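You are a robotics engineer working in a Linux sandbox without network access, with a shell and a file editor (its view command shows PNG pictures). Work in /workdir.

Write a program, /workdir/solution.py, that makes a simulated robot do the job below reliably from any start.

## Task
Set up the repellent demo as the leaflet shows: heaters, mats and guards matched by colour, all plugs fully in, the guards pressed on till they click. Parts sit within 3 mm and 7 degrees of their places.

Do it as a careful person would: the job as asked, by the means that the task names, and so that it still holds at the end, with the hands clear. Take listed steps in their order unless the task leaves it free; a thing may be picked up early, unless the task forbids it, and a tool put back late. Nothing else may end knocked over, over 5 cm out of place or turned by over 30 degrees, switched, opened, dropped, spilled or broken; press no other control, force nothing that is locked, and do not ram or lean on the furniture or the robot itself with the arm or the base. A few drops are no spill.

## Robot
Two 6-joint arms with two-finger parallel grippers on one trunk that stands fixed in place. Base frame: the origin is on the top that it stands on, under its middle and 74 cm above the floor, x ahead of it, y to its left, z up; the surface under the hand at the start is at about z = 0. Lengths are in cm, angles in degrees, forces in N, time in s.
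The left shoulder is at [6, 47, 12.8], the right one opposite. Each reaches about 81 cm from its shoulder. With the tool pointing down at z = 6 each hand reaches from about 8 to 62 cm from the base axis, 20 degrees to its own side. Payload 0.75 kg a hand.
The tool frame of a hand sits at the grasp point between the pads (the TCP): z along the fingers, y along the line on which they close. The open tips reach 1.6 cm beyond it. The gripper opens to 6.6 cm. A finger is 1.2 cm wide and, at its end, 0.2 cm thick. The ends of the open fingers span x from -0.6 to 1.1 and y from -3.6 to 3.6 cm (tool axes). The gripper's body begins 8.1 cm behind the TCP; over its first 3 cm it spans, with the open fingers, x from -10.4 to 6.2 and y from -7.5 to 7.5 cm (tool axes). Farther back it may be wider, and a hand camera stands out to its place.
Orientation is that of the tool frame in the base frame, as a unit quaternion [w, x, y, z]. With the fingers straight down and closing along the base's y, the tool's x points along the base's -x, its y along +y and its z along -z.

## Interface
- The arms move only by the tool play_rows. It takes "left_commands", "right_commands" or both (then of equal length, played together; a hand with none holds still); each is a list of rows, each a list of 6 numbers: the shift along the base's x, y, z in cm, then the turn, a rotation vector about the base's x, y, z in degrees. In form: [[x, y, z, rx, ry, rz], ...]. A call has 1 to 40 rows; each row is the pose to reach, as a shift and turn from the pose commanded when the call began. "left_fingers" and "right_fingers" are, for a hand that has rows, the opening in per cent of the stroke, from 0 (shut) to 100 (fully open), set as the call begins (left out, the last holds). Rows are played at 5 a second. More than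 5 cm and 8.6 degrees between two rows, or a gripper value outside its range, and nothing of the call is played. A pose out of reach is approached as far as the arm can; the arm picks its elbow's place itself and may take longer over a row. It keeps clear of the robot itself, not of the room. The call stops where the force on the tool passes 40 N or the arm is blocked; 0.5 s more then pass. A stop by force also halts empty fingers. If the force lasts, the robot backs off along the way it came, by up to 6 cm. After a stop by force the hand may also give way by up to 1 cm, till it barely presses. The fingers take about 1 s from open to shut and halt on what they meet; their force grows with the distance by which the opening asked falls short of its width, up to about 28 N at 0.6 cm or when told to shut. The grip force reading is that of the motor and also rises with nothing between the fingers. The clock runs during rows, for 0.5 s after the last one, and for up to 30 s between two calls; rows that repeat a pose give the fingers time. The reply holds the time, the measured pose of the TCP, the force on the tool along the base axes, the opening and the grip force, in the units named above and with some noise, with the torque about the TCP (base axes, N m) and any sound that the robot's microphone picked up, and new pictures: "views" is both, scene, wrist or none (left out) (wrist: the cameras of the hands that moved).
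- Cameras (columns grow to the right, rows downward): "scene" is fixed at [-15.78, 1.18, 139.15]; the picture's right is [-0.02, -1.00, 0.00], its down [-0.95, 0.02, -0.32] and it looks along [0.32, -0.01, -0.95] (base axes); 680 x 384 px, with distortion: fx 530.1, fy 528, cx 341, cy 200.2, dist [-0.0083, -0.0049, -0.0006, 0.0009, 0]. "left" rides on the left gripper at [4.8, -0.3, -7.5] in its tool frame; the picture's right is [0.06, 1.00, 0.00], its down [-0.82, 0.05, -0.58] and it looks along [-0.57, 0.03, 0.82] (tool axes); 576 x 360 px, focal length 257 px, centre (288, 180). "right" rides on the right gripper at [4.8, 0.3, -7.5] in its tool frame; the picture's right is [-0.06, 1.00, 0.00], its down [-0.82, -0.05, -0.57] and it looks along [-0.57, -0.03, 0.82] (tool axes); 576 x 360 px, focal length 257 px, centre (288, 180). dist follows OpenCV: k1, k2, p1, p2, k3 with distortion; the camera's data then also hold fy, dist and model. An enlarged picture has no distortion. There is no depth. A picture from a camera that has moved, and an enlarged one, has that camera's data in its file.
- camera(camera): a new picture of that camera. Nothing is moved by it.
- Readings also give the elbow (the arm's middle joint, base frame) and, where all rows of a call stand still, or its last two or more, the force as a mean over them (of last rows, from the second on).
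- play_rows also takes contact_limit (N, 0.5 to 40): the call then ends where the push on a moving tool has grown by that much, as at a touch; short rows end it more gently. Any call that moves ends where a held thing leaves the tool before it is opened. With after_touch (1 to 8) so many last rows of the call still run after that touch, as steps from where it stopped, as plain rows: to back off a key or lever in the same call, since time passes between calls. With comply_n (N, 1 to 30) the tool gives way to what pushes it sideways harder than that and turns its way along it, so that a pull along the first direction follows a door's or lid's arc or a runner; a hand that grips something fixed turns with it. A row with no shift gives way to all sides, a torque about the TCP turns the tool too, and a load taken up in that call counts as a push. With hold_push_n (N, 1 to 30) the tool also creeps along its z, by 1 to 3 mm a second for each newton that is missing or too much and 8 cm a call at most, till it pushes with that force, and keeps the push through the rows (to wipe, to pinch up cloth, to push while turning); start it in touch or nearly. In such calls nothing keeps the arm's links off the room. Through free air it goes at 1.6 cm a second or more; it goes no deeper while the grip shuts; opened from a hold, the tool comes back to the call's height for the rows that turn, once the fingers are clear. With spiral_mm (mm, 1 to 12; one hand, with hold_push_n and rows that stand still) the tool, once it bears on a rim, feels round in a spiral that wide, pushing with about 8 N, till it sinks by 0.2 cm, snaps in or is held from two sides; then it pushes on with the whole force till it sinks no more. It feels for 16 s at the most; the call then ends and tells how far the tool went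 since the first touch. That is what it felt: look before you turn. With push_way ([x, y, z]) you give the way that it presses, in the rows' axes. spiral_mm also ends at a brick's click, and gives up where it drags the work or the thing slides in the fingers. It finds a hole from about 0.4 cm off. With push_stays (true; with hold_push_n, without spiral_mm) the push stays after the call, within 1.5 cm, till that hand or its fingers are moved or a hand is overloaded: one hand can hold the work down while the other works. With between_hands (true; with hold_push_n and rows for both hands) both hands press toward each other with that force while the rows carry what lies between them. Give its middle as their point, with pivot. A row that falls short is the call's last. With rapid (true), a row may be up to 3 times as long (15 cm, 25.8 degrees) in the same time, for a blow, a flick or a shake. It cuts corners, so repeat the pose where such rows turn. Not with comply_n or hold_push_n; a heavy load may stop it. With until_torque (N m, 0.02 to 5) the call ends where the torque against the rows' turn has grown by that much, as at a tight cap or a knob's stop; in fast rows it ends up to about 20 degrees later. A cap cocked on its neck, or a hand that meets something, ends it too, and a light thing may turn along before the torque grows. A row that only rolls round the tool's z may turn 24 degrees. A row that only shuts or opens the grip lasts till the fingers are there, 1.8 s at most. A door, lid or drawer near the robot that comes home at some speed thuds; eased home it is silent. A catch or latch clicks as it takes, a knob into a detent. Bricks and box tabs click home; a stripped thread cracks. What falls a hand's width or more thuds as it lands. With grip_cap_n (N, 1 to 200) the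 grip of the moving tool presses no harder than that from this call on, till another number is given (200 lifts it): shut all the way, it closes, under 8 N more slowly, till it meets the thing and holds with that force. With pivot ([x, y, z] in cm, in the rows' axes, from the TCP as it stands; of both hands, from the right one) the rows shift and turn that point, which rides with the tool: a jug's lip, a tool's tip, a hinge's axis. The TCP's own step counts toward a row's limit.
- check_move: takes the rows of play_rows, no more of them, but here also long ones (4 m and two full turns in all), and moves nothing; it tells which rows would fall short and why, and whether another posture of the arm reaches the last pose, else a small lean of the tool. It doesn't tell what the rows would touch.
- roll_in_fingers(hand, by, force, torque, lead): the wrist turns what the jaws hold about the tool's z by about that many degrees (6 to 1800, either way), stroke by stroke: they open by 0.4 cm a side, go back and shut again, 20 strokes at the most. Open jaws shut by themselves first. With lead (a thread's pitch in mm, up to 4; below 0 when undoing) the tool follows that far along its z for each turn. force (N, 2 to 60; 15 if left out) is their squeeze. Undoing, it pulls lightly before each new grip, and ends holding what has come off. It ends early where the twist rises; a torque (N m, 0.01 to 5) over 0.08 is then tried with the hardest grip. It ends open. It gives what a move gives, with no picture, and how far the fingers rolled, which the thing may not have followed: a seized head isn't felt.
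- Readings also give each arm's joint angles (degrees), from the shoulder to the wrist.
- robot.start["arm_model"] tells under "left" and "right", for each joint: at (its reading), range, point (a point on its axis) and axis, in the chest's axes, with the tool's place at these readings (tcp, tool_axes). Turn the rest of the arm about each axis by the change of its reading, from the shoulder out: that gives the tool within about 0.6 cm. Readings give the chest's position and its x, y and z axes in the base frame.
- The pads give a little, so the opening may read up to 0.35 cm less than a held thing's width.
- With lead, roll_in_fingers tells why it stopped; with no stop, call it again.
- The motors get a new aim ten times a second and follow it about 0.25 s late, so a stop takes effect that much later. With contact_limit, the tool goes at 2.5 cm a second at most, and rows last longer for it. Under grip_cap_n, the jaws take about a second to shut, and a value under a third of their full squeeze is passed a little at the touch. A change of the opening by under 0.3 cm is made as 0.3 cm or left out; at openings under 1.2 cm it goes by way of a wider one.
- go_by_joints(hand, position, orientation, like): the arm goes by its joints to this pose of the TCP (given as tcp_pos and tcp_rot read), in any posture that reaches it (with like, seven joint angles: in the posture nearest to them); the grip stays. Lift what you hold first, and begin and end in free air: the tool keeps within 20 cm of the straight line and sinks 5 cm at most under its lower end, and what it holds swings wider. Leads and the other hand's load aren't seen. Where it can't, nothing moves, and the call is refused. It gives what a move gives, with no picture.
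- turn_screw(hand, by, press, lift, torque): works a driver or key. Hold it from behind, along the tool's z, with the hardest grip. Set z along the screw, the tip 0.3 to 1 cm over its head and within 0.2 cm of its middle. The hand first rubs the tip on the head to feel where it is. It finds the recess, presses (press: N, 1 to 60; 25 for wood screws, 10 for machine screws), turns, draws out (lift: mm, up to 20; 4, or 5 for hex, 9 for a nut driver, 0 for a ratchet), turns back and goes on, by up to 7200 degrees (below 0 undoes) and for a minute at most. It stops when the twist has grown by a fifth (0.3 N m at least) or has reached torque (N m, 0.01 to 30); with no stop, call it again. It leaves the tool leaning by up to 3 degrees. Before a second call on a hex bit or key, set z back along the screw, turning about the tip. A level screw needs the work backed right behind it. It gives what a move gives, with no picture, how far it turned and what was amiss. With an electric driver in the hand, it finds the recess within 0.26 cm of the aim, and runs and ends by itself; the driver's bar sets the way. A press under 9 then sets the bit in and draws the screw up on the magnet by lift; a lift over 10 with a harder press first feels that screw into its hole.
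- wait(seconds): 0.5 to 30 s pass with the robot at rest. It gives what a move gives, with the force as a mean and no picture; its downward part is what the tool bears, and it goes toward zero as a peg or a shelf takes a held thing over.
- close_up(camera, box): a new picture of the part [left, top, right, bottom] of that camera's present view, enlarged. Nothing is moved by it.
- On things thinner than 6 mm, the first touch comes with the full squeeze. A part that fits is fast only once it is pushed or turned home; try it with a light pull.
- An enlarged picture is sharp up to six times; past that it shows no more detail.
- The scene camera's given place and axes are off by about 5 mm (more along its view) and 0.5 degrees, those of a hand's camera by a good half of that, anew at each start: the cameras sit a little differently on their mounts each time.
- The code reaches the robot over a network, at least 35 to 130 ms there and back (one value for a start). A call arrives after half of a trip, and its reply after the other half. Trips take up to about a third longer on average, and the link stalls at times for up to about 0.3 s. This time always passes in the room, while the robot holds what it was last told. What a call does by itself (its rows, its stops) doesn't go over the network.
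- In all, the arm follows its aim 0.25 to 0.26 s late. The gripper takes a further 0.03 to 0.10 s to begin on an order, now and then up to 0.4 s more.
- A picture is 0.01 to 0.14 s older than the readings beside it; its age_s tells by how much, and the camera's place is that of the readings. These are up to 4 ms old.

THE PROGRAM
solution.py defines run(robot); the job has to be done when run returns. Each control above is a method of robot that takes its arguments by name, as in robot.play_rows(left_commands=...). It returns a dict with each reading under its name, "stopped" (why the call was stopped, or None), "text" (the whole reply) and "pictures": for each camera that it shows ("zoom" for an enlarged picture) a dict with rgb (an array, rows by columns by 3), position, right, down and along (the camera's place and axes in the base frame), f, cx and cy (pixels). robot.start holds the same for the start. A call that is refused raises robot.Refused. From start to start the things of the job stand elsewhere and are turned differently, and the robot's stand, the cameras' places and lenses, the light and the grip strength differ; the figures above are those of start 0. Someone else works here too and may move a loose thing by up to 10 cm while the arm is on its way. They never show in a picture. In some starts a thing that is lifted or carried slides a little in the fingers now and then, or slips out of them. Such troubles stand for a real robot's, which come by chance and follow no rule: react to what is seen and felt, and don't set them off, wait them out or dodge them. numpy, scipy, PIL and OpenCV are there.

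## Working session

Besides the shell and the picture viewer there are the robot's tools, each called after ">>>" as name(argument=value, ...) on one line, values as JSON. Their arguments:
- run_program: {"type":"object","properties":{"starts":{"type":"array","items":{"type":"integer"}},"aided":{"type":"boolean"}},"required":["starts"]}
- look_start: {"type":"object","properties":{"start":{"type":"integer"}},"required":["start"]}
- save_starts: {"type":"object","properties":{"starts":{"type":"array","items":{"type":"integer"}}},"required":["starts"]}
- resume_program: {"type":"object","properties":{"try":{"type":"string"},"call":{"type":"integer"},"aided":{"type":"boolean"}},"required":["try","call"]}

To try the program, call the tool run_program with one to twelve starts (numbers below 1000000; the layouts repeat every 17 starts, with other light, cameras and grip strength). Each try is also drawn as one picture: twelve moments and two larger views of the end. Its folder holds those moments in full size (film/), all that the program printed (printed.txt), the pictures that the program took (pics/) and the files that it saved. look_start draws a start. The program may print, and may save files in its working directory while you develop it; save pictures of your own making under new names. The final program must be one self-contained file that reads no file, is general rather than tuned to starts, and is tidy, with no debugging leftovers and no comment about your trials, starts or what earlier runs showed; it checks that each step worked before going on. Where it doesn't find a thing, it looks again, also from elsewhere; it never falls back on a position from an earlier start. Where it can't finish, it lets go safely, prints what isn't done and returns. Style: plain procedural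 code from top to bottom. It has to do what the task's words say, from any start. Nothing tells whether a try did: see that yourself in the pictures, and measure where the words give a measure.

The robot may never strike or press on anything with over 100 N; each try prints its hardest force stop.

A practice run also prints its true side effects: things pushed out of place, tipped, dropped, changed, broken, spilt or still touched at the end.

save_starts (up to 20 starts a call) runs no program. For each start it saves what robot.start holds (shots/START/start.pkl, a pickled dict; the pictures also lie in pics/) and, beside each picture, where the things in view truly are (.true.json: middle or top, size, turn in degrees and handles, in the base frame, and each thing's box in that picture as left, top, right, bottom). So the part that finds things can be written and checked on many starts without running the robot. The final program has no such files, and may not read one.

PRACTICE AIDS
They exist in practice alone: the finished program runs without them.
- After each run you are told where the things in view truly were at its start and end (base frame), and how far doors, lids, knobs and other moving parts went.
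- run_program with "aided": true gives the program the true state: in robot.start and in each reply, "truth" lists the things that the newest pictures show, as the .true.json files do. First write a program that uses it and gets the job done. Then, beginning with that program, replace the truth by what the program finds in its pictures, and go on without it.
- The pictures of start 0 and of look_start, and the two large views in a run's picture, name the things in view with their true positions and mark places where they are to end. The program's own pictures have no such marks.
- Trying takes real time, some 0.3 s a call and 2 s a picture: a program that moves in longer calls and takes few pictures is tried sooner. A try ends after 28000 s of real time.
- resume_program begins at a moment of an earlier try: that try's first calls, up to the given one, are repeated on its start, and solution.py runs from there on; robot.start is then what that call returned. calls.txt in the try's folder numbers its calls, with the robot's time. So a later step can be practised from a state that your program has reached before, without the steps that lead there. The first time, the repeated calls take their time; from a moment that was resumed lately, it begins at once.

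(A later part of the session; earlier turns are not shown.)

```bash
cd /workdir && cat src/00_head.py src/10_models.py src/15_things.py src/20_vision.py
```

```text
"""Set up the repellent demo: socket cover, heaters, mats, guards and scent card, in the leaflet's order.

Lengths are in cm, angles in degrees, and a pose is a 4 x 4 matrix in the base frame.
"""
import itertools

import cv2
import numpy as np
from scipy.optimize import least_squares
from scipy.spatial import ConvexHull
from scipy.spatial.transform import Rotation

X, Y, Z = np.eye(3)
HANDS = ("left", "right")
SCENTS = ("lemon", "iris", "rose")
RANDOM = np.random.default_rng(0)


# ---------------------------------------------------------------- poses

def shift(x=0.0, y=0.0, z=0.0):
    T = np.eye(4)
    T[:3, 3] = x, y, z
    return T


def turn(axis, degrees=1.0):
    T = np.eye(4)
    T[:3, :3] = cv2.Rodrigues(np.radians(degrees) * np.asarray(axis, float))[0]
    return T


def frame(x, y, z, origin):
    T = np.eye(4)
    T[:3] = np.column_stack([x, y, z, origin])
    return T


def inv(T):
    return frame(*T[:3, :3], -T[:3, :3].T @ T[:3, 3])


def apply(T, points):
    return np.asarray(points, float) @ T[:3, :3].T + T[:3, 3]


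def unit(v):
    return v / (np.linalg.norm(v, axis=-1, keepdims=True) + 1e-12)


def pose_of(six):
    """The pose of a shift and a rotation vector."""
    return shift(*six[:3]) @ turn(six[3:])


def six_of(T):
    return np.r_[T[:3, 3], Rotation.from_matrix(T[:3, :3]).as_rotvec(degrees=True)]


def row_between(A, B):
    """The shift and the turn, both in base axes, that take pose A to pose B."""
    return np.r_[B[:3, 3] - A[:3, 3], six_of(B @ inv(A))[3:]]


def moved(T, row):
    """Pose T after a shift and a turn about its own origin, both in base axes."""
    out = turn(row[3:]) @ T
    out[:3, 3] = T[:3, 3] + row[:3]
    return out


def raised(T, height):
    return shift(z=height) @ T


def gap(A, B):
    """The distance and the angle between two poses."""
    row = row_between(A, B)
    return np.linalg.norm(row[:3]), np.linalg.norm(row[3:])


def heading(v):
    return np.degrees(np.arctan2(v[1], v[0]))


def angle(a, b):
    return np.degrees(np.arccos(np.clip(unit(a) @ unit(b), -1, 1)))


def wrap(degrees):
    return (degrees + 180) % 360 - 180


def level(T, height):
    """Pose T set upright at the given height."""
    return shift(T[0, 3], T[1, 3], height) @ turn(Z, heading(T[:3, 0]))


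DOWN = turn(Y, 180)


# ---------------------------------------------------------------- shapes of the things

TINTS = {"lemon": (1.31, 1.17, 0.27), "iris": (0.63, 0.51, 1.0), "rose": (1.24, 0.72, 0.97), "green": (0.28, 0.42, 0.28)}
COLOURS = (*TINTS, "white", "grey", "black", "any")
SILHOUETTE, SHARP, PATCH, LINE = range(4)


def box(size, foot, colour, radius=0.0):
    """A box given by its size and the middle of its underside."""
    half = np.array(size) / 2
    return {"middle": np.array(foot) + half[2] * Z, "half": half, "colour": colour, "radius": radius}


def patch(middle, size, colour, normal=Z, along=X, corner=0.0, kind=PATCH):
    """A rectangle printed on a face or cut into it."""
    return {"middle": np.array(middle, float), "half": np.array(size) / 2, "colour": colour, "normal": normal,
            "along": along, "corner": corner, "kind": kind}


def shape(boxes, patches=(), outline=(), spacing=0.2):
    """A thing made of boxes, patches and black outline strokes, with sample points along all its edges."""
    rows = []

    def add(middle, along, reach, first, second, radius, colour, kind, owner):
        count = max(2, round(2 * reach / spacing))
        for s in (np.arange(count) + 0.5) / count * 2 - 1:
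            rows.append([*(middle + s * reach * along), *along, *first, *second, radius, COLOURS.index(colour), kind, owner])

    for owner, b in enumerate(boxes):
        inner = b["half"] - b["radius"]
        for k, s, t in itertools.product(range(3), (-1, 1), (-1, 1)):
            along, first, second = np.roll(np.eye(3), -k, axis=0) * [[1], [s], [t]]
            add(b["middle"] + inner * (first + second), along, inner[k] * 0.92, first, second, b["radius"], b["colour"],
                SILHOUETTE if b["radius"] > 0.1 else SHARP, owner)
    for p in patches:
        axes = p["along"], np.cross(p["normal"], p["along"])
        for k, s in itertools.product((0, 1), (-1, 1)):
            add(p["middle"] + s * p["half"][k] * axes[k], axes[1 - k], 0.85 * p["half"][1 - k] - p["corner"], p["normal"],
                s * axes[k], 0.0, p["colour"], p["kind"], -1)
    for a, b, facing, outward in outline:
        add((a + b) / 2, unit(b - a), np.linalg.norm(b - a) / 2, facing, outward, 0.0, "black", PATCH, -1)
    rows = np.array(rows)
    return {"boxes": boxes, "patches": patches, "point": rows[:, :3], "along": rows[:, 3:6], "first": rows[:, 6:9], "second": rows[:, 9:12],
            "radius": rows[:, 12], "colour": rows[:, 13].astype(int), "kind": rows[:, 14].astype(int),
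            "owner": rows[:, 15].astype(int)}


def finger_outline(opening):
    """The strokes by which the two fingers show against the room in their hand's camera."""
    strokes = []
    for s in (-1, 1):
        near, far, heel, rim, back = (np.array([x, s * (opening / 2 + y), z]) for x, y, z in (
            (0.8, -0.035, 1.6), (-0.17, -0.035, 1.6), (-1.5, 0.343, -2), (0.8, 0.165, 1.6), (1.613, 1.415, -2)))
        for a, b, outward in ((far, near, -s * Y), (far, heel, -s * Y), (rim, back, X)):
            strokes.append((a + 0.1 * (b - a), a + 0.8 * (b - a), unit(X / 2 - Z), outward))
    return shape([], [], strokes, spacing=0.1)


def finger_hulls(opening):
    """Corner points, in the tool's frame, of convex pieces that hold the two fingers."""
    blade = [(0.8, 0, 1.6), (0.8, 0.2, 1.6), (-0.2, 0, 1.6), (-0.2, 0.2, 1.6), (2.4, 2.4, -4.8), (2.4, 0.1, -4.8),
             (-2.5, 0.55, -4.8), (-2.5, 2.2, -4.8)]
    root = [(2.2, 0.2, -3.7), (2.7, 0.2, -4.0), (2.75, 2.1, -4.0), (3.1, 0.2, -5.0), (3.1, 2.1, -5.0), (2.6, 0.1, -6.8),
            (2.6, 2.1, -6.8), (-2.5, 0.5, -5.0), (-2.5, 2.1, -5.0)]
    return [(np.array(piece) + opening / 2 * Y) * [1, s, 1] for piece in (blade, root) for s in (-1, 1)]


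def mask_fingers(view, tool, opening):
    for hull in finger_hulls(opening):
        corners = np.clip(project(view, apply(tool, hull)), -9000, 9000)
        cv2.fillConvexPoly(view["blind"], cv2.convexHull(corners.astype(np.int32)), 1)
    grow = 2 * int(1 + view["focal"][0] / 160) + 1
    view["blind"] = cv2.dilate(view["blind"], np.ones((grow, grow), np.uint8))


BOARD_TOP, STRIP_TOP, RAIL_TOP, RAIL_Y = 0.8, 4.2, 2.55, 6.2
SOCKETS = {"lemon": -11.7, "iris": -3.9, "spare": 3.9, "rose": 11.7}
BOARD = shape(
    [box((35.93, 14.92, BOARD_TOP), (0, 0, 0), "green", 0.12),
     box((32.02, 5.62, STRIP_TOP - BOARD_TOP), (0, 0, BOARD_TOP), "white", 0.45),
     box((17.17, 1.28, RAIL_TOP - BOARD_TOP), (0, RAIL_Y, BOARD_TOP), "green")],
    [patch((0, RAIL_Y, RAIL_TOP), (16.08, 0.36), "any")]
    + [patch((x, 0, STRIP_TOP), (4.72, 3.68), "white", corner=0.3, kind=LINE) for x in SOCKETS.values()]
    + [patch((x + s, 0, STRIP_TOP), (0.27, 0.8), "black") for x in SOCKETS.values() for s in (-0.635, 0.635)]
    + [patch((x, -5.3, BOARD_TOP), (6.65, 2.66), name if name in TINTS else "white", corner=0.3) for name, x in SOCKETS.items()],
    spacing=0.4)


def heater_shape(colour):
    blades = [box((0.15, 0.64, BLADE - 0.2), (x, 0, 0.2 - BLADE), "any") for x in (-0.635, 0.635)]
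    return shape([box((4.4, 5.2, HEATER_TOP), (0, 0, 0), colour, 0.38), box((2.97, 1.18, 0.77), (0, 0, HEATER_TOP), "any")] + blades,
                 [patch((0, 0, HEATER_TOP + 0.77), (2.35, 0.4), "any")])


def guard_shape(colour):
    vents = [patch((x, 0.9 * s, 1.75), (0.21, 1.29), "any", s * Y) for s in (-1, 1) for x in (-0.9, -0.3, 0.3, 0.9)]
    return shape([box((3.6, 1.8, 2.9), (0, 0, 0), colour)], vents, spacing=0.15)


BLADE, HEATER_TOP, COLLAR_TOP = 1.6, 3.4, 4.2
MODELS = {
    "board": BOARD,
    "cover": shape([box((3.6, 3.2, 0.3), (0, 0, 0), "white", 0.11), box((2.6, 0.8, 1.6), (0, 0, 0.3), "white", 0.18)]
                   + [box((0.15, 0.64, BLADE - 0.1), (x, 0, 0.1 - BLADE), "any") for x in (-0.635, 0.635)], spacing=0.15),
    **{scent + " heater": heater_shape(scent) for scent in SCENTS},
    **{scent + " mat": shape([box((2.2, 0.3, 3.5), (0, 0, 0), scent)], spacing=0.1) for scent in SCENTS},
    **{scent + " guard": guard_shape(scent) for scent in SCENTS},
    "card": shape([box((16, 0.3, 12.5), (0, 0, 0), "green")], spacing=0.3),
    "plug holder": shape([box((14, 15, 2.4), (0, 0, 0), "grey")], spacing=0.4),
    "mat holder": shape([box((18, 10, 2.6), (0, 0, 0), "grey")], spacing=0.4),
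    "leaflet": shape([box((42, 0.3, 30), (0, 0, 0), "white")], spacing=0.6),
    "unseen": shape([box((70, 140, 13), (25, 0, 0), "any"), box((30, 80, 27), (67, 0, 0), "any")], spacing=50),
}
ROOM = shape([box((11, 11, 9), (0, 0, 0), "black", 3), box((4, 4, 60), (-1, 0, 0), "black", 2)]
             + [box(size, (6, y, z), "black", radius) for y in (-47, 47)
                for size, z, radius in (((20.5, 20.5, 2.5), 0, 1.2), ((14, 14, 17), 0, 5), ((22.6, 21.8, 25), -12.5, 8))],
             spacing=50)

# ---------------------------------------------------------------- pictures

def make_view(picture, pose):
    """A picture, freed of distortion and colour cast, with a map for each colour and the camera's pose."""
    rgb = picture["rgb"]
    f, fy, cx, cy = picture["f"], picture.get("fy", picture["f"]), picture["cx"] - 0.5, picture["cy"] - 0.5
    if "dist" in picture:
        K = np.array([[f, 0, cx], [0, fy, cy], [0, 0, 1]])
        rgb = cv2.undistort(rgb, K, np.array(picture["dist"], float))
    rgb = rgb.astype(np.float32)
    pixels = rgb[::3, ::3].reshape(-1, 3)
    high, low = pixels.max(1), pixels.min(1)
    neutral = pixels[(high - low < 0.27 * high) & (high > 70)]
    rgb /= np.median(neutral, 0) if len(neutral) > 100 else 120.0
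    smooth = cv2.GaussianBlur(rgb, (0, 0), 0.7)
    light = smooth.mean(2)
    chroma = (smooth - light[..., None]) / (light[..., None] + 0.04)
    strength = np.linalg.norm(chroma, axis=2)
    maps = []
    for tint in TINTS.values():
        own = (np.array(tint) - np.mean(tint)) / (np.mean(tint) + 0.04)
        share = chroma @ (own / (own @ own)).astype(np.float32)
        hue = share * np.linalg.norm(own) / (strength + 0.01)
        maps.append(np.clip((share - 0.2) / 0.5, 0, 1) * np.clip((hue - 0.72) / 0.13, 0, 1))
    plain = 1 - np.max(maps, 0)
    maps += [plain * np.clip((light - 0.45) / 0.4, 0, 1), plain * np.clip((1.0 - light) / 0.3, 0, 1),
             plain * np.clip((0.6 - light) / 0.3, 0, 1), np.ones_like(light)]
    return {"rgb": rgb, "light": light, "maps": np.array(maps, np.float32), "focal": np.array([f, fy]),
            "centre": np.array([cx, cy]), "pose": pose, "blind": np.zeros(light.shape, np.uint8)}


def camera_pose(picture):
    T = frame(picture["right"], picture["down"], picture["along"], picture["position"])
    return pose_of(six_of(T))


def project(view, points):
    local = apply(inv(view["pose"]), points)
    return local[..., :2] / np.maximum(local[..., 2:], 0.3) * view["focal"] + view["centre"]


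def rays(view, pixels):
    flat = (np.asarray(pixels, float) - view["centre"]) / view["focal"]
    return np.concatenate([flat, np.ones_like(flat[..., :1])], -1) @ view["pose"][:3, :3].T


def on_level(view, pixels, height):
    """Where the pixels' rays meet the given height."""
    way, eye = rays(view, pixels), view["pose"][:3, 3]
    return eye + way * (height - eye[2]) / np.minimum(way[..., 2:], -1e-3)


def sample(image, pixels):
    pixels = pixels.astype(np.float32)
    return cv2.remap(image, pixels[..., 0], pixels[..., 1], cv2.INTER_LINEAR, borderMode=cv2.BORDER_REPLICATE)


def in_sight(view, pixels, border=3):
    """Which pixels lie in the picture and clear of its blind parts."""
    height, width = view["blind"].shape
    inside = ((pixels >= border) & (pixels < [width - border, height - border])).all(-1)
    index = np.where(inside[..., None], pixels, 0).astype(int)
    return inside & (view["blind"][index[..., 1], index[..., 0]] == 0)


def shadowed(b, points, eye, grow):
    """Which points the box hides from the eye."""
    way = eye - points
    way[np.abs(way) < 1e-9] = 1e-9
    half = np.maximum(b["half"] + grow, 0.01)
    low, high = (b["middle"] - half - points) / way, (b["middle"] + half - points) / way
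    enter, leave = np.minimum(low, high).max(1), np.maximum(low, high).min(1)
    return (leave > np.maximum(enter, 0)) & (enter < 1)


def visible_edges(model, T, view, others=()):
    """The model's edge samples that show in the view: their pixels, normals and how they move with the pose."""
    to_camera = inv(view["pose"]) @ T
    eye = inv(to_camera)[:3, 3]
    sight = unit(model["point"] - eye)
    first, second = (model["first"] * sight).sum(1), (model["second"] * sight).sum(1)
    kind = model["kind"]
    rim = (kind <= SHARP) & (first * second < 0)
    crease = (kind == SHARP) & (first < -0.15) & (second < -0.15)
    index = np.flatnonzero(rim | crease | ((kind >= PATCH) & (first < -0.2)))
    out = unit(np.cross(model["along"][index], sight[index]))
    outward = model["second"][index] + model["first"][index] * (kind[index, None] <= SHARP)
    out *= np.where((out * outward).sum(1) < 0, -1, 1)[:, None]
    points = model["point"][index] + model["radius"][index, None] * out
    local = apply(to_camera, points)
    pixels = project(view, apply(T, points))
    keep = (local[:, 2] > 2) & in_sight(view, pixels)
    for owner, b in enumerate(model["boxes"]):
        keep &= (model["owner"][index] == owner) | ~shadowed(b, points, eye, -0.02 - 0.1 * b["radius"])
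    for other, pose in others:
        to_other = inv(pose) @ T
        for b in other["boxes"]:
            keep &= ~shadowed(b, apply(to_other, points), apply(to_other, eye), -0.02)
    index, points, local, pixels, out = index[keep], points[keep], local[keep], pixels[keep], out[keep]
    lens = np.zeros((len(index), 2, 3))
    lens[:, 0, 0] = lens[:, 1, 1] = 1
    lens[:, :, 2] = -local[:, :2] / local[:, 2:]
    lens = (lens * view["focal"][:, None] / local[:, 2, None, None]) @ to_camera[:3, :3]
    tangent = unit(np.einsum("nij,nj->ni", lens, model["along"][index]))
    normal = tangent[:, ::-1] * [1, -1]
    normal *= np.where(np.einsum("ni,nij,nj->n", normal, lens, out) < 0, -1, 1)[:, None]
    slope = np.einsum("ni,nij->nj", normal, lens)
    return {"index": index, "pixel": pixels, "normal": normal, "tangent": tangent, "crease": crease[index],
            "slope": np.hstack([slope, np.radians(np.cross(points, slope))])}


def edge_scores(model, edges, view, reach):
    """Across each edge sample: the offsets in pixels, and how well the picture shows that edge at each."""
    offsets = np.arange(-reach - 3, reach + 3.1, 0.5)
    line = edges["pixel"][:, None] + offsets[:, None] * edges["normal"][:, None]
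    aside = edges["tangent"][:, None]
    rgb = sum(sample(view["rgb"], line + s * aside) for s in (-1.5, 0, 1.5)) / 3
    rgb = cv2.GaussianBlur(rgb, (7, 1), 1.0)
    colour = model["colour"][edges["index"]]
    own = np.zeros(line.shape[:2], np.float32)
    for c in np.unique(colour):
        own[colour == c] = sample(view["maps"][c], line[colour == c])

    def at(values, step):
        return values[:, 6 + step:values.shape[1] - 6 + step]

    light = rgb.mean(2)
    base = cv2.blur(light, (13, 1))[:, 6:-6] + 0.15
    rise = np.linalg.norm(at(rgb, 1) - at(rgb, -1), axis=2) / base
    inner, outer = at(own, -4), at(own, 4)
    score = rise / (rise + 0.12) * inner * (0.45 + 0.55 * np.clip(inner - outer, 0, 1))
    plain = colour >= len(TINTS)
    darker = (at(light, -3) < at(light, 3)) == (colour != COLOURS.index("white"))[:, None]
    score = np.where(plain[:, None], rise / (rise + 0.12) * inner * np.where(darker, 1.0, 0.5), score)
    score = np.where(edges["crease"][:, None], 0.6 * rise / (rise + 0.12) * np.minimum(inner, outer), score)
    dip = np.maximum(np.minimum(at(light, -4), at(light, 4)) - at(light, 0), 0) / base
    drawn = (model["kind"][edges["index"]] == LINE)[:, None]
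    score = np.where(drawn, dip / (dip + 0.04) * np.minimum(at(own, -6), at(own, 6)), score)
    rise = np.where(drawn, at(light, -4) + at(light, 4) - 2 * at(light, 0), rise)
    before, here, after = rise[:, :-2], rise[:, 1:-1], rise[:, 2:]
    peak = (here > before) & (here >= after) & in_sight(view, line[:, 7:-7], 2)
    exact = offsets[7:-7] + 0.25 * (before - after) / np.minimum(before - 2 * here + after, -1e-6) * peak
    return exact, score[:, 1:-1] * peak


def stiffness_of(slack, about):
    """The inverse covariance of a pose that is known to within the slack in a frame that rides on it."""
    strains = np.array([six_of(inv(about) @ pose_of(step) @ about) for step in 1e-3 * np.eye(6)]) * 1e3 / slack
    return strains @ strains.T


def fit(model, T, views, slack, reaches=(12, 6, 3), others=(), prior=None, about=np.eye(4)):
    """Lay the model's edges on the views, starting at pose T.

    slack is how far (three shifts, three turns, in the frame "about" that rides on the thing) the pose may lie from the prior.
    Gives the pose, the share of its visible edges that were found, and their number.
    """
    prior = T if prior is None else prior
    stiffness = stiffness_of(slack, about)
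    result = {"pose": T, "share": 0.0, "count": 0}
    for reach in reaches:
        seen = [(visible_edges(model, T, view, others), view) for view in views]
        seen = [(edges, *edge_scores(model, edges, view, reach)) for edges, view in seen if len(edges["index"])]
        if not seen:
            return result
        slope = np.vstack([edges["slope"] for edges, _, _ in seen])
        offsets, scores = np.vstack([s[1] for s in seen]), np.vstack([s[2] for s in seen])
        rows = np.arange(len(slope))
        astray = six_of(inv(prior) @ T)
        step = np.zeros(6)
        for width in np.geomspace(0.7 * reach, 0.25 * reach, 8):
            miss = offsets - (slope @ step)[:, None]
            merit = scores ** 2 / (1 + (miss / width) ** 2) ** 2
            best = merit.argmax(1)
            weight = merit[rows, best] / (1 + width ** 2)
            normal = slope.T @ (weight[:, None] * slope) + stiffness
            step = np.linalg.solve(normal, slope.T @ (weight * offsets[rows, best]) - stiffness @ astray)
        T = T @ pose_of(step)
        miss = offsets - (slope @ step)[:, None]
        found = (np.minimum(scores / 0.4, 1) / (1 + (miss / 1.3) ** 4)).max(1)
        result = {"pose": T, "share": found.mean(), "count": found.sum()}
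    return result


def slide(model, T, view, reach, others=()):
    """Turn the pose about the camera, by up to so many pixels, to where its edges meet the picture's best."""
    edges = visible_edges(model, T, view, others)
    if len(edges["index"]) < 8:
        return T
    offsets, scores = edge_scores(model, edges, view, reach)
    scores = cv2.GaussianBlur(cv2.dilate(scores.astype(np.float32), np.ones((1, 9))), (13, 1), 3)
    rows = np.arange(len(scores))[::1 + len(scores) // 400]
    local = apply(inv(view["pose"]) @ T, model["point"][edges["index"][rows]])
    flat = local[:, :2] / local[:, 2:]
    flow = edges["normal"][rows] + flat * (flat * edges["normal"][rows]).sum(1, keepdims=True)
    steps = np.arange(-reach, reach + 1, 2.0)
    moves = np.array(list(itertools.product(steps, steps)))
    column = np.clip(np.round(2 * (moves @ flow.T + reach) - 1), 0, scores.shape[1] - 1).astype(int)
    du, dv = moves[scores[rows, column].sum(1).argmax()] / view["focal"]
    return view["pose"] @ turn([-dv, du, 0], np.degrees(1)) @ inv(view["pose"]) @ T
```

```bash
cd /workdir && cat src/30_kin.py src/33_room.py src/35_move.py src/40_look.py
```

```text
# ---------------------------------------------------------------- the arms' geometry

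STATE = {}
ARMS = {hand: {} for hand in HANDS}
JOINT_AXES = (Z, Y, Y, Z, Y, Z)
STICTION = np.array([0.2, 1.1, 0.45, 0.25, 0.25, 0.25])
STIFFNESS = np.array([150, 300, 300, 35, 105, 25])
JOINT_RANGE = np.array([[-170, 170], [-88, 77], [26, 163], [-171, 171], [14, 122], [-172, 172]])


def other_hand(hand):
    return HANDS[hand == "left"]


def forward(hand, joints):
    """The tool's pose at these joint angles."""
    arm = ARMS[hand]
    T = shift(*arm["shoulder"])
    for axis, degrees, length in zip(JOINT_AXES, joints, arm["links"]):
        T = T @ turn(axis, degrees) @ shift(z=length)
    return T


def inverse(hand, T):
    """The joint angles, elbow up, that bring the tool to this pose or as near as they can."""
    arm = ARMS[hand]
    _, upper, fore, _, _, tool = arm["links"]
    wrist = T[:3, 3] - tool * T[:3, 2] - arm["shoulder"]
    bend = np.arccos(np.clip((wrist @ wrist - upper ** 2 - fore ** 2) / (2 * upper * fore), -1, 1))
    lean = np.arctan2(np.hypot(*wrist[:2]), wrist[2]) - np.arctan2(fore * np.sin(bend), upper + fore * np.cos(bend))
    waist = np.arctan2(wrist[1], wrist[0])
    R = (turn(Y, -np.degrees(lean + bend)) @ turn(Z, -np.degrees(waist)) @ T)[:3, :3]
    return np.degrees([waist, lean, bend, np.arctan2(R[1, 2], R[0, 2]), np.arccos(np.clip(R[2, 2], -1, 1)),
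                       np.arctan2(R[2, 1], -R[2, 0])])


def true_pose(hand, joints):
    """Where the tool truly is when the motors read these angles."""
    arm = ARMS[hand]
    return forward(hand, joints + arm["bias"][:6]) @ shift(*arm["bias"][6:])


def joints_for(hand, T):
    """What the motors have to read for the tool to be truly at this pose."""
    arm = ARMS[hand]
    return inverse(hand, T @ shift(*-arm["bias"][6:])) - arm["bias"][:6]


def spare(joints):
    """How many degrees the tightest joint has to spare, with the wrist kept well off the waist's axis."""
    return min((joints - JOINT_RANGE[:, 0]).min(), (JOINT_RANGE[:, 1] - joints).min(), 2 * joints[1] + joints[2] - 24)


def leeway(hand, T):
    """Below zero, the pose is out of reach."""
    return spare(joints_for(hand, T))


def read_pose(reply, hand):
    w, x, y, z = reply[hand + "_tcp_rot"]
    return frame(*Rotation.from_quat([x, y, z, w]).as_matrix().T, reply[hand + "_tcp_pos"])


def note(reply):
    """Keep what a reply tells about the arms, and what was heard."""
    STATE["heard"] += str(reply.get("heard") or "")
    for hand, arm in ARMS.items():
        if hand + "_tcp_pos" in reply:
            arm["read"] = read_pose(reply, hand)
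            joints = inverse(hand, arm["read"])
            arm["drag"] = np.clip(arm["drag"] - joints + arm.get("joints", joints), -STICTION, STICTION)
            arm["joints"] = joints
            arm["opening"] = reply[hand + "_gripper_width"]
            arm["force"] = np.array(reply[hand + "_ft_force"], float)
    return reply


def clicked():
    """Whether, in this step, more things were heard to click home than to come loose."""
    heard = STATE["heard"]
    return heard.count("snap") + heard.count("click") > heard.count("pop")


def tool_pose(hand):
    return true_pose(hand, ARMS[hand]["joints"])


def set_up(robot):
    STATE.update(robot=robot, things={}, leads={}, done=[], heard="", failed=[])
    start = robot.start
    for hand, arm in ARMS.items():
        model = start["arm_model"][hand]
        shoulder, elbow, wrist, tcp = np.array([model["point"][1], model["point"][3], model["point"][5], model["tcp"]])
        upper, fore, tool = np.linalg.norm([elbow - shoulder, wrist - elbow, tcp - wrist], axis=1)
        arm.update(shoulder=shoulder + start["chest position"], links=(0, upper, fore, 0, 0, tool), bias=np.zeros(9),
                   aim=read_pose(start, hand), mount=np.eye(4), drag=np.zeros(6), load=None)
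    note(start)


# ---------------------------------------------------------------- keeping clear

FINGER = np.vstack(
    [np.linspace((x, 0.12, 1.48, 0.13), (wide, 0.7, -1.2, 0.55), 7) for x, wide in ((-0.05, -0.8), (0.68, 1.0))]
    + [np.linspace((x * 0.55, 0.85, -1.9, 0.7), (x, 1.25, -4.9, 1.15), 4) for x in (-1.5, 1.9)]
    + [np.linspace((-1.5, 1.2, -6.6, 1.2), (1.6, 1.2, -6.6, 1.2), 3)])
PALM = np.vstack(
    [np.linspace((x, -6.4, -9.4, 1.4), (x, 6.4, -9.4, 1.4), 9) for x in (-1.4, 1.4)]
    + [np.linspace((0, y, -11.5, 3.2), (0, y, -20, 3.2), 4) for y in (-1, 1)]
    + [np.linspace((x, -1.2, z, 1.5), (x, 1.2, z, 1.5), 2)
       for x, z in ((4.9, -8.6), (4.2, -10.5), (-4.5, -13), (-7.3, -12.2), (-9.4, -11), (-10, -12.7), (-7.8, -13.6))])


def hand_balls(opening):
    """Balls (x, y, z, radius) that fill the gripper, in the tool's frame."""
    finger = FINGER + [0, opening / 2, 0, 0]
    return np.vstack([finger, finger * [1, -1, 1, 1], PALM])


def placed(T, balls):
    return np.column_stack([apply(T, balls[:, :3]), balls[:, 3]])


def thing_balls(name):
    """Balls along the edges of a thing, in its own frame."""
    model = MODELS[name]
    edges = np.column_stack([model["point"], model["radius"]])[model["owner"] >= 0]
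    return edges[::1 + len(edges) // 70]


def arm_balls(hand, joints):
    """Balls along the upper arm and the forearm."""
    shoulder, links = ARMS[hand]["shoulder"], ARMS[hand]["links"]
    waist, lean, bend = np.radians(joints[:3])
    out = np.array([np.cos(waist), np.sin(waist), 0])
    elbow = shoulder + links[1] * (np.sin(lean) * out + np.cos(lean) * Z)
    wrist = elbow + links[2] * (np.sin(lean + bend) * out + np.cos(lean + bend) * Z)
    return np.vstack([np.linspace([*shoulder, 5.5], [*elbow, 5.5], 6), np.linspace([*elbow, 4.5], [*wrist, 4], 7)[1:]])


def boxes_of(models, balls=()):
    """Posed models and balls as one table of rounded boxes."""
    boxes = [(shift(*-b["middle"]) @ inv(T), b["half"] - b["radius"], b["radius"]) for model, T in models for b in model["boxes"]]
    boxes += [(shift(-x, -y, -z), np.zeros(3), radius) for x, y, z, radius in balls]
    into, half, radius = (np.array(column) for column in zip(*boxes))
    return {"turn": into[:, :3, :3].reshape(-1, 3).T, "shift": into[:, :3, 3].ravel(), "half": half.ravel(), "radius": radius}


def surroundings(hand, skip=(), alone=False):
    """All that the hand has to keep clear of; alone, the other arm is left out."""
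    models = [(ROOM, np.eye(4))] + [(MODELS[name], T) for name, T in STATE["things"].items() if name not in skip]
    other = other_hand(hand)
    balls = np.vstack([arm_balls(other, ARMS[other]["joints"])[2:], placed(tool_pose(other), np.array([[-1, 0, -9, 11]]))])
    return boxes_of(models, [] if alone else balls + [0, 0, 0, 2])


def clearances(balls, room, table=0.0):
    """How far each ball is from the table and from the nearest box."""
    beyond = np.maximum(np.abs(balls[:, :3] @ room["turn"] + room["shift"]) - room["half"], 0) ** 2
    nearest = (np.sqrt(beyond[:, 0::3] + beyond[:, 1::3] + beyond[:, 2::3]) - room["radius"]).min(1)
    return np.minimum(nearest, balls[:, 2] - table) - balls[:, 3]


def arm_clearance(hand, joints, balls, room):
    """The least room that is left round the forearm and the given balls of the tool."""
    links = arm_balls(hand, joints)
    tool = placed(true_pose(hand, joints), balls)
    own = np.linalg.norm(tool[:, None, :3] - links[:5, :3], axis=2) - tool[:, 3:] - links[:5, 3]
    return min(clearances(np.vstack([tool, links[6:]]), room).min(), own.min())


def moving_balls(hand):
    """The gripper as it is now, with what it holds."""
    arm = ARMS[hand]
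    balls = hand_balls(arm["opening"])
    return np.vstack([balls, placed(arm["grip"], thing_balls(arm["load"]))]) if arm["load"] else balls


def stand_off(hand, near, choices):
    """The first of the poses that is in reach and has a free straight way to a near one; else that one."""
    room, balls = surroundings(hand), moving_balls(hand)
    need = min(arm_clearance(hand, joints_for(hand, near), balls, room) - 0.15, 1)
    for T in choices:
        way = [joints_for(hand, moved(near, share * row_between(near, T))) for share in (0.25, 0.5, 0.75, 1)]
        if all(spare(joints) > 0 and arm_clearance(hand, joints, balls, room) > need for joints in way):
            return T
    return near


def lifted(hand, joints, height):
    """Joint angles with the tool so much higher, drawn in where it would be out of reach."""
    T = raised(true_pose(hand, joints), height)
    if leeway(hand, T) > 0:
        return joints_for(hand, T)
    drawn_in = joints - [0, 1.1 * height, 0, 0, 0, 0]
    return drawn_in if spare(drawn_in) > -5 else joints


def route(hand, goal, margin=3.0):
    """Joint angles to pass through on a free way to the goal, or None."""
    start, end = ARMS[hand]["joints"], joints_for(hand, goal)
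    room, balls = surroundings(hand), moving_balls(hand)
    ends = [(true_pose(hand, q), arm_clearance(hand, q, balls, room)) for q in (start, end)]

    def free(a, b):
        for q in np.linspace(a, b, 2 + int(np.abs((b - a) * [1, 1, 1, 0.4, 0.5, 0.3]).max() / 1.5))[1:]:
            T = true_pose(hand, q)
            need = min([margin] + [left - 0.15 + 0.2 * np.linalg.norm(T[:3, 3] - end_pose[:3, 3]) for end_pose, left in ends])
            if arm_clearance(hand, q, balls, room) < need:
                return False
        return True

    ups = {h: lifted(hand, start, h) if h else start for h in (0, 4, 9, 15, 22)}
    downs = {h: lifted(hand, end, h) if h else end for h in ups}
    ups = {h: q for h, q in ups.items() if free(start, q)}
    downs = {h: q for h, q in downs.items() if free(q, end)}
    pairs = sorted(itertools.product(ups, downs), key=sum)
    for up, down in pairs:
        if free(ups[up], downs[down]):
            return [ups[up], downs[down], end]
    for (up, down), lean, bend in itertools.product(pairs[::-3], (-10, -25, 15), (80, 105)):
        between = np.r_[(start[0] + end[0]) / 2, lean, bend, (start[3:] + end[3:]) / 2]
        if free(ups[up], between) and free(between, downs[down]):
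            return [ups[up], between, downs[down], end]
    return None

# ---------------------------------------------------------------- moving

# The upward force, in N, from which the tool is taken to bear on something, and the hardest that it presses.
TOUCH, HARDEST = 10, 35


class Trouble(Exception):
    """A step did not go as planned."""


def play(hand, poses, opening=None, **options):
    """Command the tool through a list of poses, given as the motors would read them."""
    arm = ARMS[hand]
    if opening is not None:
        options[hand + "_fingers"] = float(np.clip(100 * opening / 6.6, 0, 100))
    options[hand + "_commands"] = [row_between(arm["aim"], T).tolist() for T in poses]
    reply = STATE["robot"].play_rows(**options)
    arm["drag"] = arm["drag"] + inverse(hand, poses[-1]) - aimed(hand)
    note(reply)
    if "out of reach" in reply["text"]:
        reply["stopped"] = "out of reach"
    arm["aim"] = arm["read"] if reply["stopped"] else poses[-1]
    return reply


def check(hand, reply):
    if reply["stopped"]:
        raise Trouble(f"the {hand} arm was stopped: {reply['stopped']}")


def aimed(hand):
    return inverse(hand, ARMS[hand]["aim"])


def rest(hand):
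    """In free air, the arm is commanded to where it is, but for the lag of its joints in their friction."""
    arm = ARMS[hand]
    arm["aim"] = forward(hand, arm["joints"] + arm["drag"])


def follow(hand, path, pace=1.0):
    """Go through a list of joint angles in free air, in rows that are short enough."""
    here, rows, lead = aimed(hand), [], ARMS[hand]["drag"]
    for before, joints in zip([ARMS[hand]["joints"]] + path, path):
        lead = np.clip(lead + joints - before, -STICTION, STICTION)
        goal = joints + lead
        poses = [forward(hand, q) for q in np.linspace(here, goal, 7)]
        length, twist = 6 * np.max([gap(a, b) for a, b in zip(poses, poses[1:])], axis=0)
        count = int(max(length / 3.2, twist / 6.5, np.abs(goal - here).max() / 9) / pace) + 1
        rows += [forward(hand, q) for q in np.linspace(here, goal, count + 1)[1:]]
        here = goal
    for first in range(0, len(rows), 40):
        check(hand, play(hand, rows[first:first + 40]))
    ARMS[hand]["drag"] = lead
    rest(hand)


def travel(hand, goal, pace=1.0):
    """Take the tool to a pose, round whatever is in the way."""
    way = route(hand, goal) or route(hand, goal, 1.5)
    if way is None:
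        raise Trouble(f"the {hand} arm has no free way")
    follow(hand, way, pace)


def park(hand):
    """Take the arm out of the way, unless it is there."""
    joints = np.array([35 if hand == "left" else -35, -25, 105, 0, 90, 0])
    if np.abs(ARMS[hand]["joints"] - joints).max() > 4:
        travel(hand, true_pose(hand, joints))


def make_room(hand):
    """Take the other arm out of this one's way, and this one first where it blocks the other."""
    try:
        park(other_hand(hand))
    except Trouble:
        park(hand)
        park(other_hand(hand))
    open_fingers(other_hand(hand))


def glide(hand, goal, pace=0.5):
    """Take the tool to a pose in a straight line."""
    start = tool_pose(hand)
    row = row_between(start, goal)
    count = int(max(np.linalg.norm(row[:3]) / 1.5, np.linalg.norm(row[3:]) / 5)) + 1
    follow(hand, [joints_for(hand, moved(start, row * k / count)) for k in range(1, count + 1)], pace)


def nudge(hand, row, point, lead=0.0):
    """Add a small shift and turn of a point of the tool to the command, and a share of the joints' friction."""
    arm = ARMS[hand]
    goal = moved(tool_pose(hand) @ shift(*point), row) @ shift(*-np.array(point))
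    step = joints_for(hand, goal) - arm["joints"]
    step += lead * np.clip(np.abs(step) / (0.5 * STICTION), 0, 1) * (np.sign(step) * STICTION - arm["drag"])
    start = aimed(hand)
    count = 1 + int(max(np.array(gap(arm["aim"], forward(hand, start + step))) / [0.7, 2]))
    check(hand, play(hand, [forward(hand, q) for q in np.linspace(start, start + step, count + 1)[1:]]))


def miss_at(hand, goal, point):
    """How far a point of the tool, and the tool's turn, are from where the goal has them."""
    return row_between(tool_pose(hand) @ shift(*point), goal @ shift(*point))


def set_fingers(hand, opening, **options):
    return play(hand, [ARMS[hand]["aim"]] * 3, opening, **options)


def open_fingers(hand):
    if ARMS[hand]["opening"] < 6.4:
        set_fingers(hand, 6.6)


def settle(hand, goal, point, within=0.08, steps=7):
    """Bring a point of the tool to where the goal has it, by small steps against the joints' friction."""
    for _ in range(steps):
        miss = miss_at(hand, goal, point)
        there = np.linalg.norm(miss[:3]) < within and np.linalg.norm(miss[3:]) < 12 * within
        if there or (miss[2] < 0 and ARMS[hand]["force"][2] > TOUCH):
            break
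        nudge(hand, miss * [0.7, 0.7, 0.7, 0.5, 0.5, 0.5], point, 0.4)


def jacobian(hand, point):
    """How a point of the tool shifts, and the tool turns, for a degree of each joint."""
    joints = ARMS[hand]["joints"]
    poses = [forward(hand, joints + step) @ shift(*point) for step in 0.05 * np.eye(7, 6, -1)]
    return np.column_stack([row_between(poses[0], T) / 0.05 for T in poses[1:]])


def hover(hand, goal, point):
    """Come down to the goal again and again till a point of the tool is there, with the joints' friction set for going on down."""
    steps = np.linalg.inv(jacobian(hand, point))
    for count in range(7):
        miss = miss_at(hand, goal, point)
        if count and np.linalg.norm(miss[:2]) < 0.05 and abs(miss[2]) < 0.25:
            break
        joints = aimed(hand) + steps @ (miss * ([0.7, 0.7, 0.7, 0.4, 0.4, 0.4] if count else 1))
        check(hand, play(hand, [forward(hand, joints + height * steps[:, 2]) for height in (0.9, 0.6, 0.3, 0)]))


def bear(hand, point, force):
    """Change the command toward where a point of the tool, held by what it touches, presses down with this force."""
    lacking = np.clip(ARMS[hand]["force"] - force * Z, -8, 8) * [0.5, 0.5, 0.85]
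    give = np.degrees(np.degrees(jacobian(hand, point)[:3].T) / 100 @ lacking / STIFFNESS)
    return play(hand, [forward(hand, aimed(hand) + share * give) for share in (0.5, 1)])


# ---------------------------------------------------------------- looking

def hand_view(hand, picture):
    """A hand camera's picture as a view from where that camera truly is."""
    arm = ARMS[hand]
    tool = tool_pose(hand)
    on_tool = inv(arm["read"]) @ camera_pose(picture)
    view = make_view(picture, tool @ arm["mount"] @ on_tool)
    mask_fingers(view, tool, arm["opening"])
    view["tool"] = tool
    return view


def frame_box(view, points, margin):
    """The part of a full view that holds these points, in the view's own proportions and enlarged six times at most."""
    size = np.array(view["blind"].shape[::-1])
    pixels = np.clip(project(view, points), 0, size)
    share = np.clip(((np.ptp(pixels, axis=0) + 2 * margin) / size).max(), 1 / 6, 1)
    corner = np.clip((pixels.max(0) + pixels.min(0) - share * size) / 2, 0, (1 - share) * size)
    return [int(round(value)) for value in (*corner, *(corner + share * size))]


def look(camera, points=None, margin=10):
    """A new view from the scene camera or a hand's camera: all of it, or enlarged on the given points."""
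    robot = STATE["robot"]
    if camera != "scene":
        note(robot.wait(seconds=0.5))
    if points is None:
        picture = robot.camera(camera=camera)["pictures"][camera]
    else:
        picture = robot.close_up(camera=camera, box=frame_box(expected_view(camera), points, margin))["pictures"]["zoom"]
    view = make_view(picture, STATE["scene"]["pose"]) if camera == "scene" else hand_view(camera, picture)
    view["robot"] = robot_balls(camera)
    return view


def robot_balls(camera):
    """Balls that cover the robot as this camera sees it."""
    balls = [np.linspace((0, 0, 3, 6), (-1, 0, 12, 3), 3)]
    for hand, arm in ARMS.items():
        balls += [arm_balls(hand, arm["joints"])[:6 if hand == camera else None], [[*arm["shoulder"][:2], 3, 11]]]
        balls += [placed(tool_pose(hand), np.array([[0, 3, -1.5, 3.5], [0, -3, -1.5, 3.5], [-2, 0, -11, 9], [0, 0, -19, 5]]))] * (hand != camera)
    return np.vstack(balls)


def expected_view(camera):
    """A camera's geometry as it stands now, without taking a picture."""
    return STATE["scene"] if camera == "scene" else view_from(camera, tool_pose(camera))


def view_from(hand, T):
    """The geometry of a hand's camera with the tool at this pose."""
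    return {**ARMS[hand]["lens"], "pose": T @ ARMS[hand]["eye"]}


def viewpoints(hand, target, distance, leans, rolls=(0,)):
    """Reachable and free poses of the tool from which its camera sees a point beyond the fingers, the nearest first."""
    room, balls, found = surroundings(hand), moving_balls(hand), []
    for lean, yaw, roll in itertools.product(leans, range(0, 360, 24), rolls):
        camera = shift(*target) @ turn(Z, yaw) @ turn(X, 180 - lean) @ shift(z=-distance) @ turn(Z, roll) @ turn(X, -14)
        T = camera @ inv(ARMS[hand]["eye"])
        if T[2, 3] > 8 and leeway(hand, T) > 3 and arm_clearance(hand, joints_for(hand, T), balls, room) > 2.5:
            found.append(T)
    return sorted(found, key=lambda T: np.linalg.norm(joints_for(hand, T) - ARMS[hand]["joints"]))


def calibrate_mount(hand, picture):
    """Find how the hand's camera truly sits, from the open fingers in its picture."""
    arm = ARMS[hand]
    on_tool = inv(arm["read"]) @ camera_pose(picture)
    view = make_view(picture, on_tool)
    fingers = finger_outline(arm["opening"])
    starts = [slide(fingers, shift(z=depth), view, 20) for depth in (-0.35, 0, 0.35)]
    found = max((fit(fingers, T, [view], (0.3, 0.3, 0.3, 0.2, 0.2, 0.2), prior=np.eye(4)) for T in starts), key=lambda r: r["share"])
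    if found["share"] > arm.get("mount_share", 0):
        mask_fingers(view, found["pose"], arm["opening"])
        arm.update(mount=inv(found["pose"]), mount_share=found["share"], eye=inv(found["pose"]) @ on_tool,
                   lens={key: view[key] for key in ("focal", "centre", "blind")})


def place_board(view, guess, rough=False, others=()):
    """The board's pose in a view; from a rough guess it is also sought along its length."""
    if not rough:
        found = fit(BOARD, guess, [view], (0.5, 0.5, 0.5, 1, 1, 1), (10, 5, 3), others)
        if found["share"] > 0.8:
            return found
    found = fit(BOARD, slide(BOARD, guess, view, 40, others), [view], (3, 3, 3, 5, 5, 5), (24, 12, 6, 3), others)
    for _ in range(2):
        if found["share"] < 0.88:
            tries = [fit(BOARD, found["pose"] @ shift(x), [view], (1, 1, 1, 3, 3, 3), (8, 6, 3), others)
                     for x in (-3, -2, -1.3, -0.6, 0, 0.6, 1.3, 2, 3)]
            found = max([found] + tries, key=lambda r: r["share"])
    return found


def search_board(view):
    """Find the board anywhere on the table by its green field, white strip and coloured labels."""
    spots = [(x, y, BOARD_TOP, 3) for x in np.linspace(-16.8, 16.8, 9) for y in (5, -3.4, -7)]
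    spots += [(x, y, STRIP_TOP, 4) for x in np.linspace(-14, 14, 8) for y in (-1.4, 1.4)]
    spots += [(SOCKETS[name] + x, -5.3, BOARD_TOP, k) for k, name in enumerate(SCENTS) for x in (-2, -1, 0, 1, 2)]
    spots = np.array(spots)
    maps = [cv2.blur(cv2.dilate(m, np.ones((3, 3))), (5, 5)) for m in view["maps"][:5]]
    grid = np.array(list(itertools.product(np.arange(15, 55, 1.0), np.arange(-35, 35, 1.0), [0])))
    best = []
    for yaw in range(-140, -39, 4):
        pixels = project(view, grid[:, None] + apply(turn(Z, yaw), spots[:, :3]))
        score = sum(sample(maps[k], pixels[:, spots[:, 3] == k]).sum(1) for k in range(5))
        best.append((score.max(), shift(*grid[score.argmax()]) @ turn(Z, yaw)))
    best.sort(key=lambda item: -item[0])
    return max((fit(BOARD, T, [view], (2, 2, 1, 1, 1, 5), (8, 5, 3)) for _, T in best[:3]), key=lambda r: r["count"])


def find_board():
    """The board's rough pose and how many cm that may be off: by the scene camera or, where that sees it badly, by a hand's."""
    best = {**search_board(STATE["scene"]), "doubt": 1.0}
    for hand, y in (("left", 0), ("right", 0), ("left", 15), ("right", -15)):
        if best["share"] < 0.75:
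            for view in look_from(hand, viewpoints(hand, (32, y, 0), 45, (10, 30))):
                found, eye = place_board(view, search_board(view)["pose"], rough=True), shift(*view["pose"][:3, 3])
                found["pose"] = eye @ turn(np.cross(found["pose"][:3, 2], Z), np.degrees(1)) @ inv(eye) @ found["pose"]
                print("  board", view["id"], round(found["share"], 2), round(found["count"]), six_of(found["pose"]))  #DBG
                best = max(best, {**found, "doubt": 3.0}, key=lambda r: r["share"] * r["count"])
            park(hand)
    print("  board", round(best["share"], 2), round(best["count"]), six_of(best["pose"]))  #DBG
    return level(best["pose"], 0), best["doubt"]


def calibrate_arms(sightings, guess, doubt):
    """From the hand cameras' poses relative to the board: the board's place and each arm's standing joint errors."""
    spread = np.r_[doubt, doubt, doubt ** 1.5 * 0.7, np.tile([0.8, 0.6, 0.8, 3, 3, 3, 0.15, 0.1, 0.25], 2)]

    def misses(x):
        board = shift(x[0], x[1]) @ guess @ turn(Z, x[2])
        for k, hand in enumerate(HANDS):
            ARMS[hand]["bias"] = x[3 + 9 * k:12 + 9 * k]
        rows = [row_between(true_pose(hand, joints), board @ seen @ inv(ARMS[hand]["eye"])) for hand, joints, seen in sightings]
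        return np.r_[(np.array(rows) / [0.07, 0.07, 0.07, 0.2, 0.2, 0.2]).ravel(), x / spread]

    x = least_squares(misses, np.zeros(21), loss="soft_l1", x_scale=spread).x
    STATE["things"]["board"] = shift(x[0], x[1]) @ guess @ turn(Z, x[2])
    return np.abs(misses(x)[:-21]).reshape(-1, 6).max(1)


def calibrate():
    """Find the board, and learn from it how the arms and the scene camera truly stand."""
    robot, things = STATE["robot"], STATE["things"]
    things["unseen"] = np.eye(4)
    for hand in HANDS:
        calibrate_mount(hand, robot.start["pictures"][hand])
        park(hand)
    picture = robot.camera(camera="scene")["pictures"]["scene"]
    STATE["scene"] = make_view(picture, camera_pose(picture))
    guess, doubt = find_board()
    things["board"], sightings = guess, []
    for hand, side in zip(HANDS, (-1, 1)):
        choices = [T for x, distance in ((5, 24), (8, 29), (3, 31))
                   for T in viewpoints(hand, apply(things["board"], (side * x, -1, 3)), distance, (10, 30, 45))]
        visited, earlier = [ARMS[hand]["joints"]], len(sightings)
        while choices and len(sightings) < earlier + 6 and len(visited) < 12:
            novelty = [min(np.linalg.norm((joints_for(hand, T) - q) * [1, 1, 1, 1, 1, 0.5]) for q in visited) for T in choices]
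            travel(hand, choices.pop(np.argmax(novelty)))
            note(robot.wait(seconds=0.5))
            visited.append(ARMS[hand]["joints"])
            picture = robot.camera(camera=hand)["pictures"][hand]
            calibrate_mount(hand, picture)
            view = hand_view(hand, picture)
            found = place_board(view, things["board"], rough=True)
            print("  calibrate", view["id"], round(found["share"], 2), row_between(things["board"], found["pose"]))  #DBG
            if found["share"] > 0.75:
                sightings.append((hand, ARMS[hand]["joints"], inv(found["pose"]) @ view["pose"]))
                calibrate_arms(sightings, guess, doubt)
        park(hand)
        if len(sightings) < earlier + 4:
            raise Trouble(f"the {hand} hand's camera doesn't find the board")
    print("  arms", calibrate_arms(sightings, guess, doubt), six_of(things["board"]))  #DBG
    view = look("scene", apply(things["board"], BOARD["point"]), 15)
    found = place_board(view, things["board"], rough=True)
    found = fit(BOARD, found["pose"], [view], (0.3, 0.3, 0.3, 0.1, 0.1, 0.1), (6, 3), prior=things["board"])
    print("  scene", round(found["share"], 2), row_between(things["board"], found["pose"]))  #DBG
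    if found["share"] > 0.5 and gap(things["board"], found["pose"])[0] < 3 + doubt:
        STATE["scene"]["pose"] = things["board"] @ inv(found["pose"]) @ view["pose"]


def look_from(hand, choices, points=None, margin=10):
    """Go to the first of the poses that there is a way to, and take a view of the points."""
    for T in choices[:6]:
        way = route(hand, T)
        if way:
            follow(hand, way)
            return [look(hand, points, margin)]
    return []


def well_seen(hand, T, points):
    """Which of the points the hand's camera would see from this pose of the tool, near enough and from above."""
    view = view_from(hand, T)
    eye = view["pose"][:3, 3]
    hidden = np.any([shadowed(b, points, eye, 0) for b in ROOM["boxes"]], 0)
    return in_sight(view, project(view, points), 15) & (np.linalg.norm(points - eye, axis=1) < min(62, 1.6 * eye[2])) & ~hidden


def overview():
    """Views of the whole table, from both hands and from the scene camera."""
    table = np.array(list(itertools.product(range(0, 61, 4), range(-64, 65, 4), [2])), float)
    wanted, views = np.ones(len(table)), []
    for hand, side in zip(HANDS, (1, -1)):
        aims = np.array(list(itertools.product((15, 30, 45), (0, 20 * side, 40 * side)))) + RANDOM.uniform(-5, 5, (9, 2))
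        choices = [T for x, y in aims for T in viewpoints(hand, (x, y, 0), 45, (10, 30))]
        sees = np.array([well_seen(hand, T, table) for T in choices], float) * np.where(side * table[:, 1] > -8, 1, 0.2)
        for _ in range(5):
            order = np.argsort(-sees @ wanted)
            views += look_from(hand, [choices[k] for k in order])
            wanted[well_seen(hand, tool_pose(hand), table)] *= 0.25
        park(hand)
    for x, y in itertools.product((15, 45), (44, 0, -44)):
        views.append(look("scene", [(x + a, y + b, 0) for a in (-16, 16) for b in (-23, 23)], 2))
    return views
```

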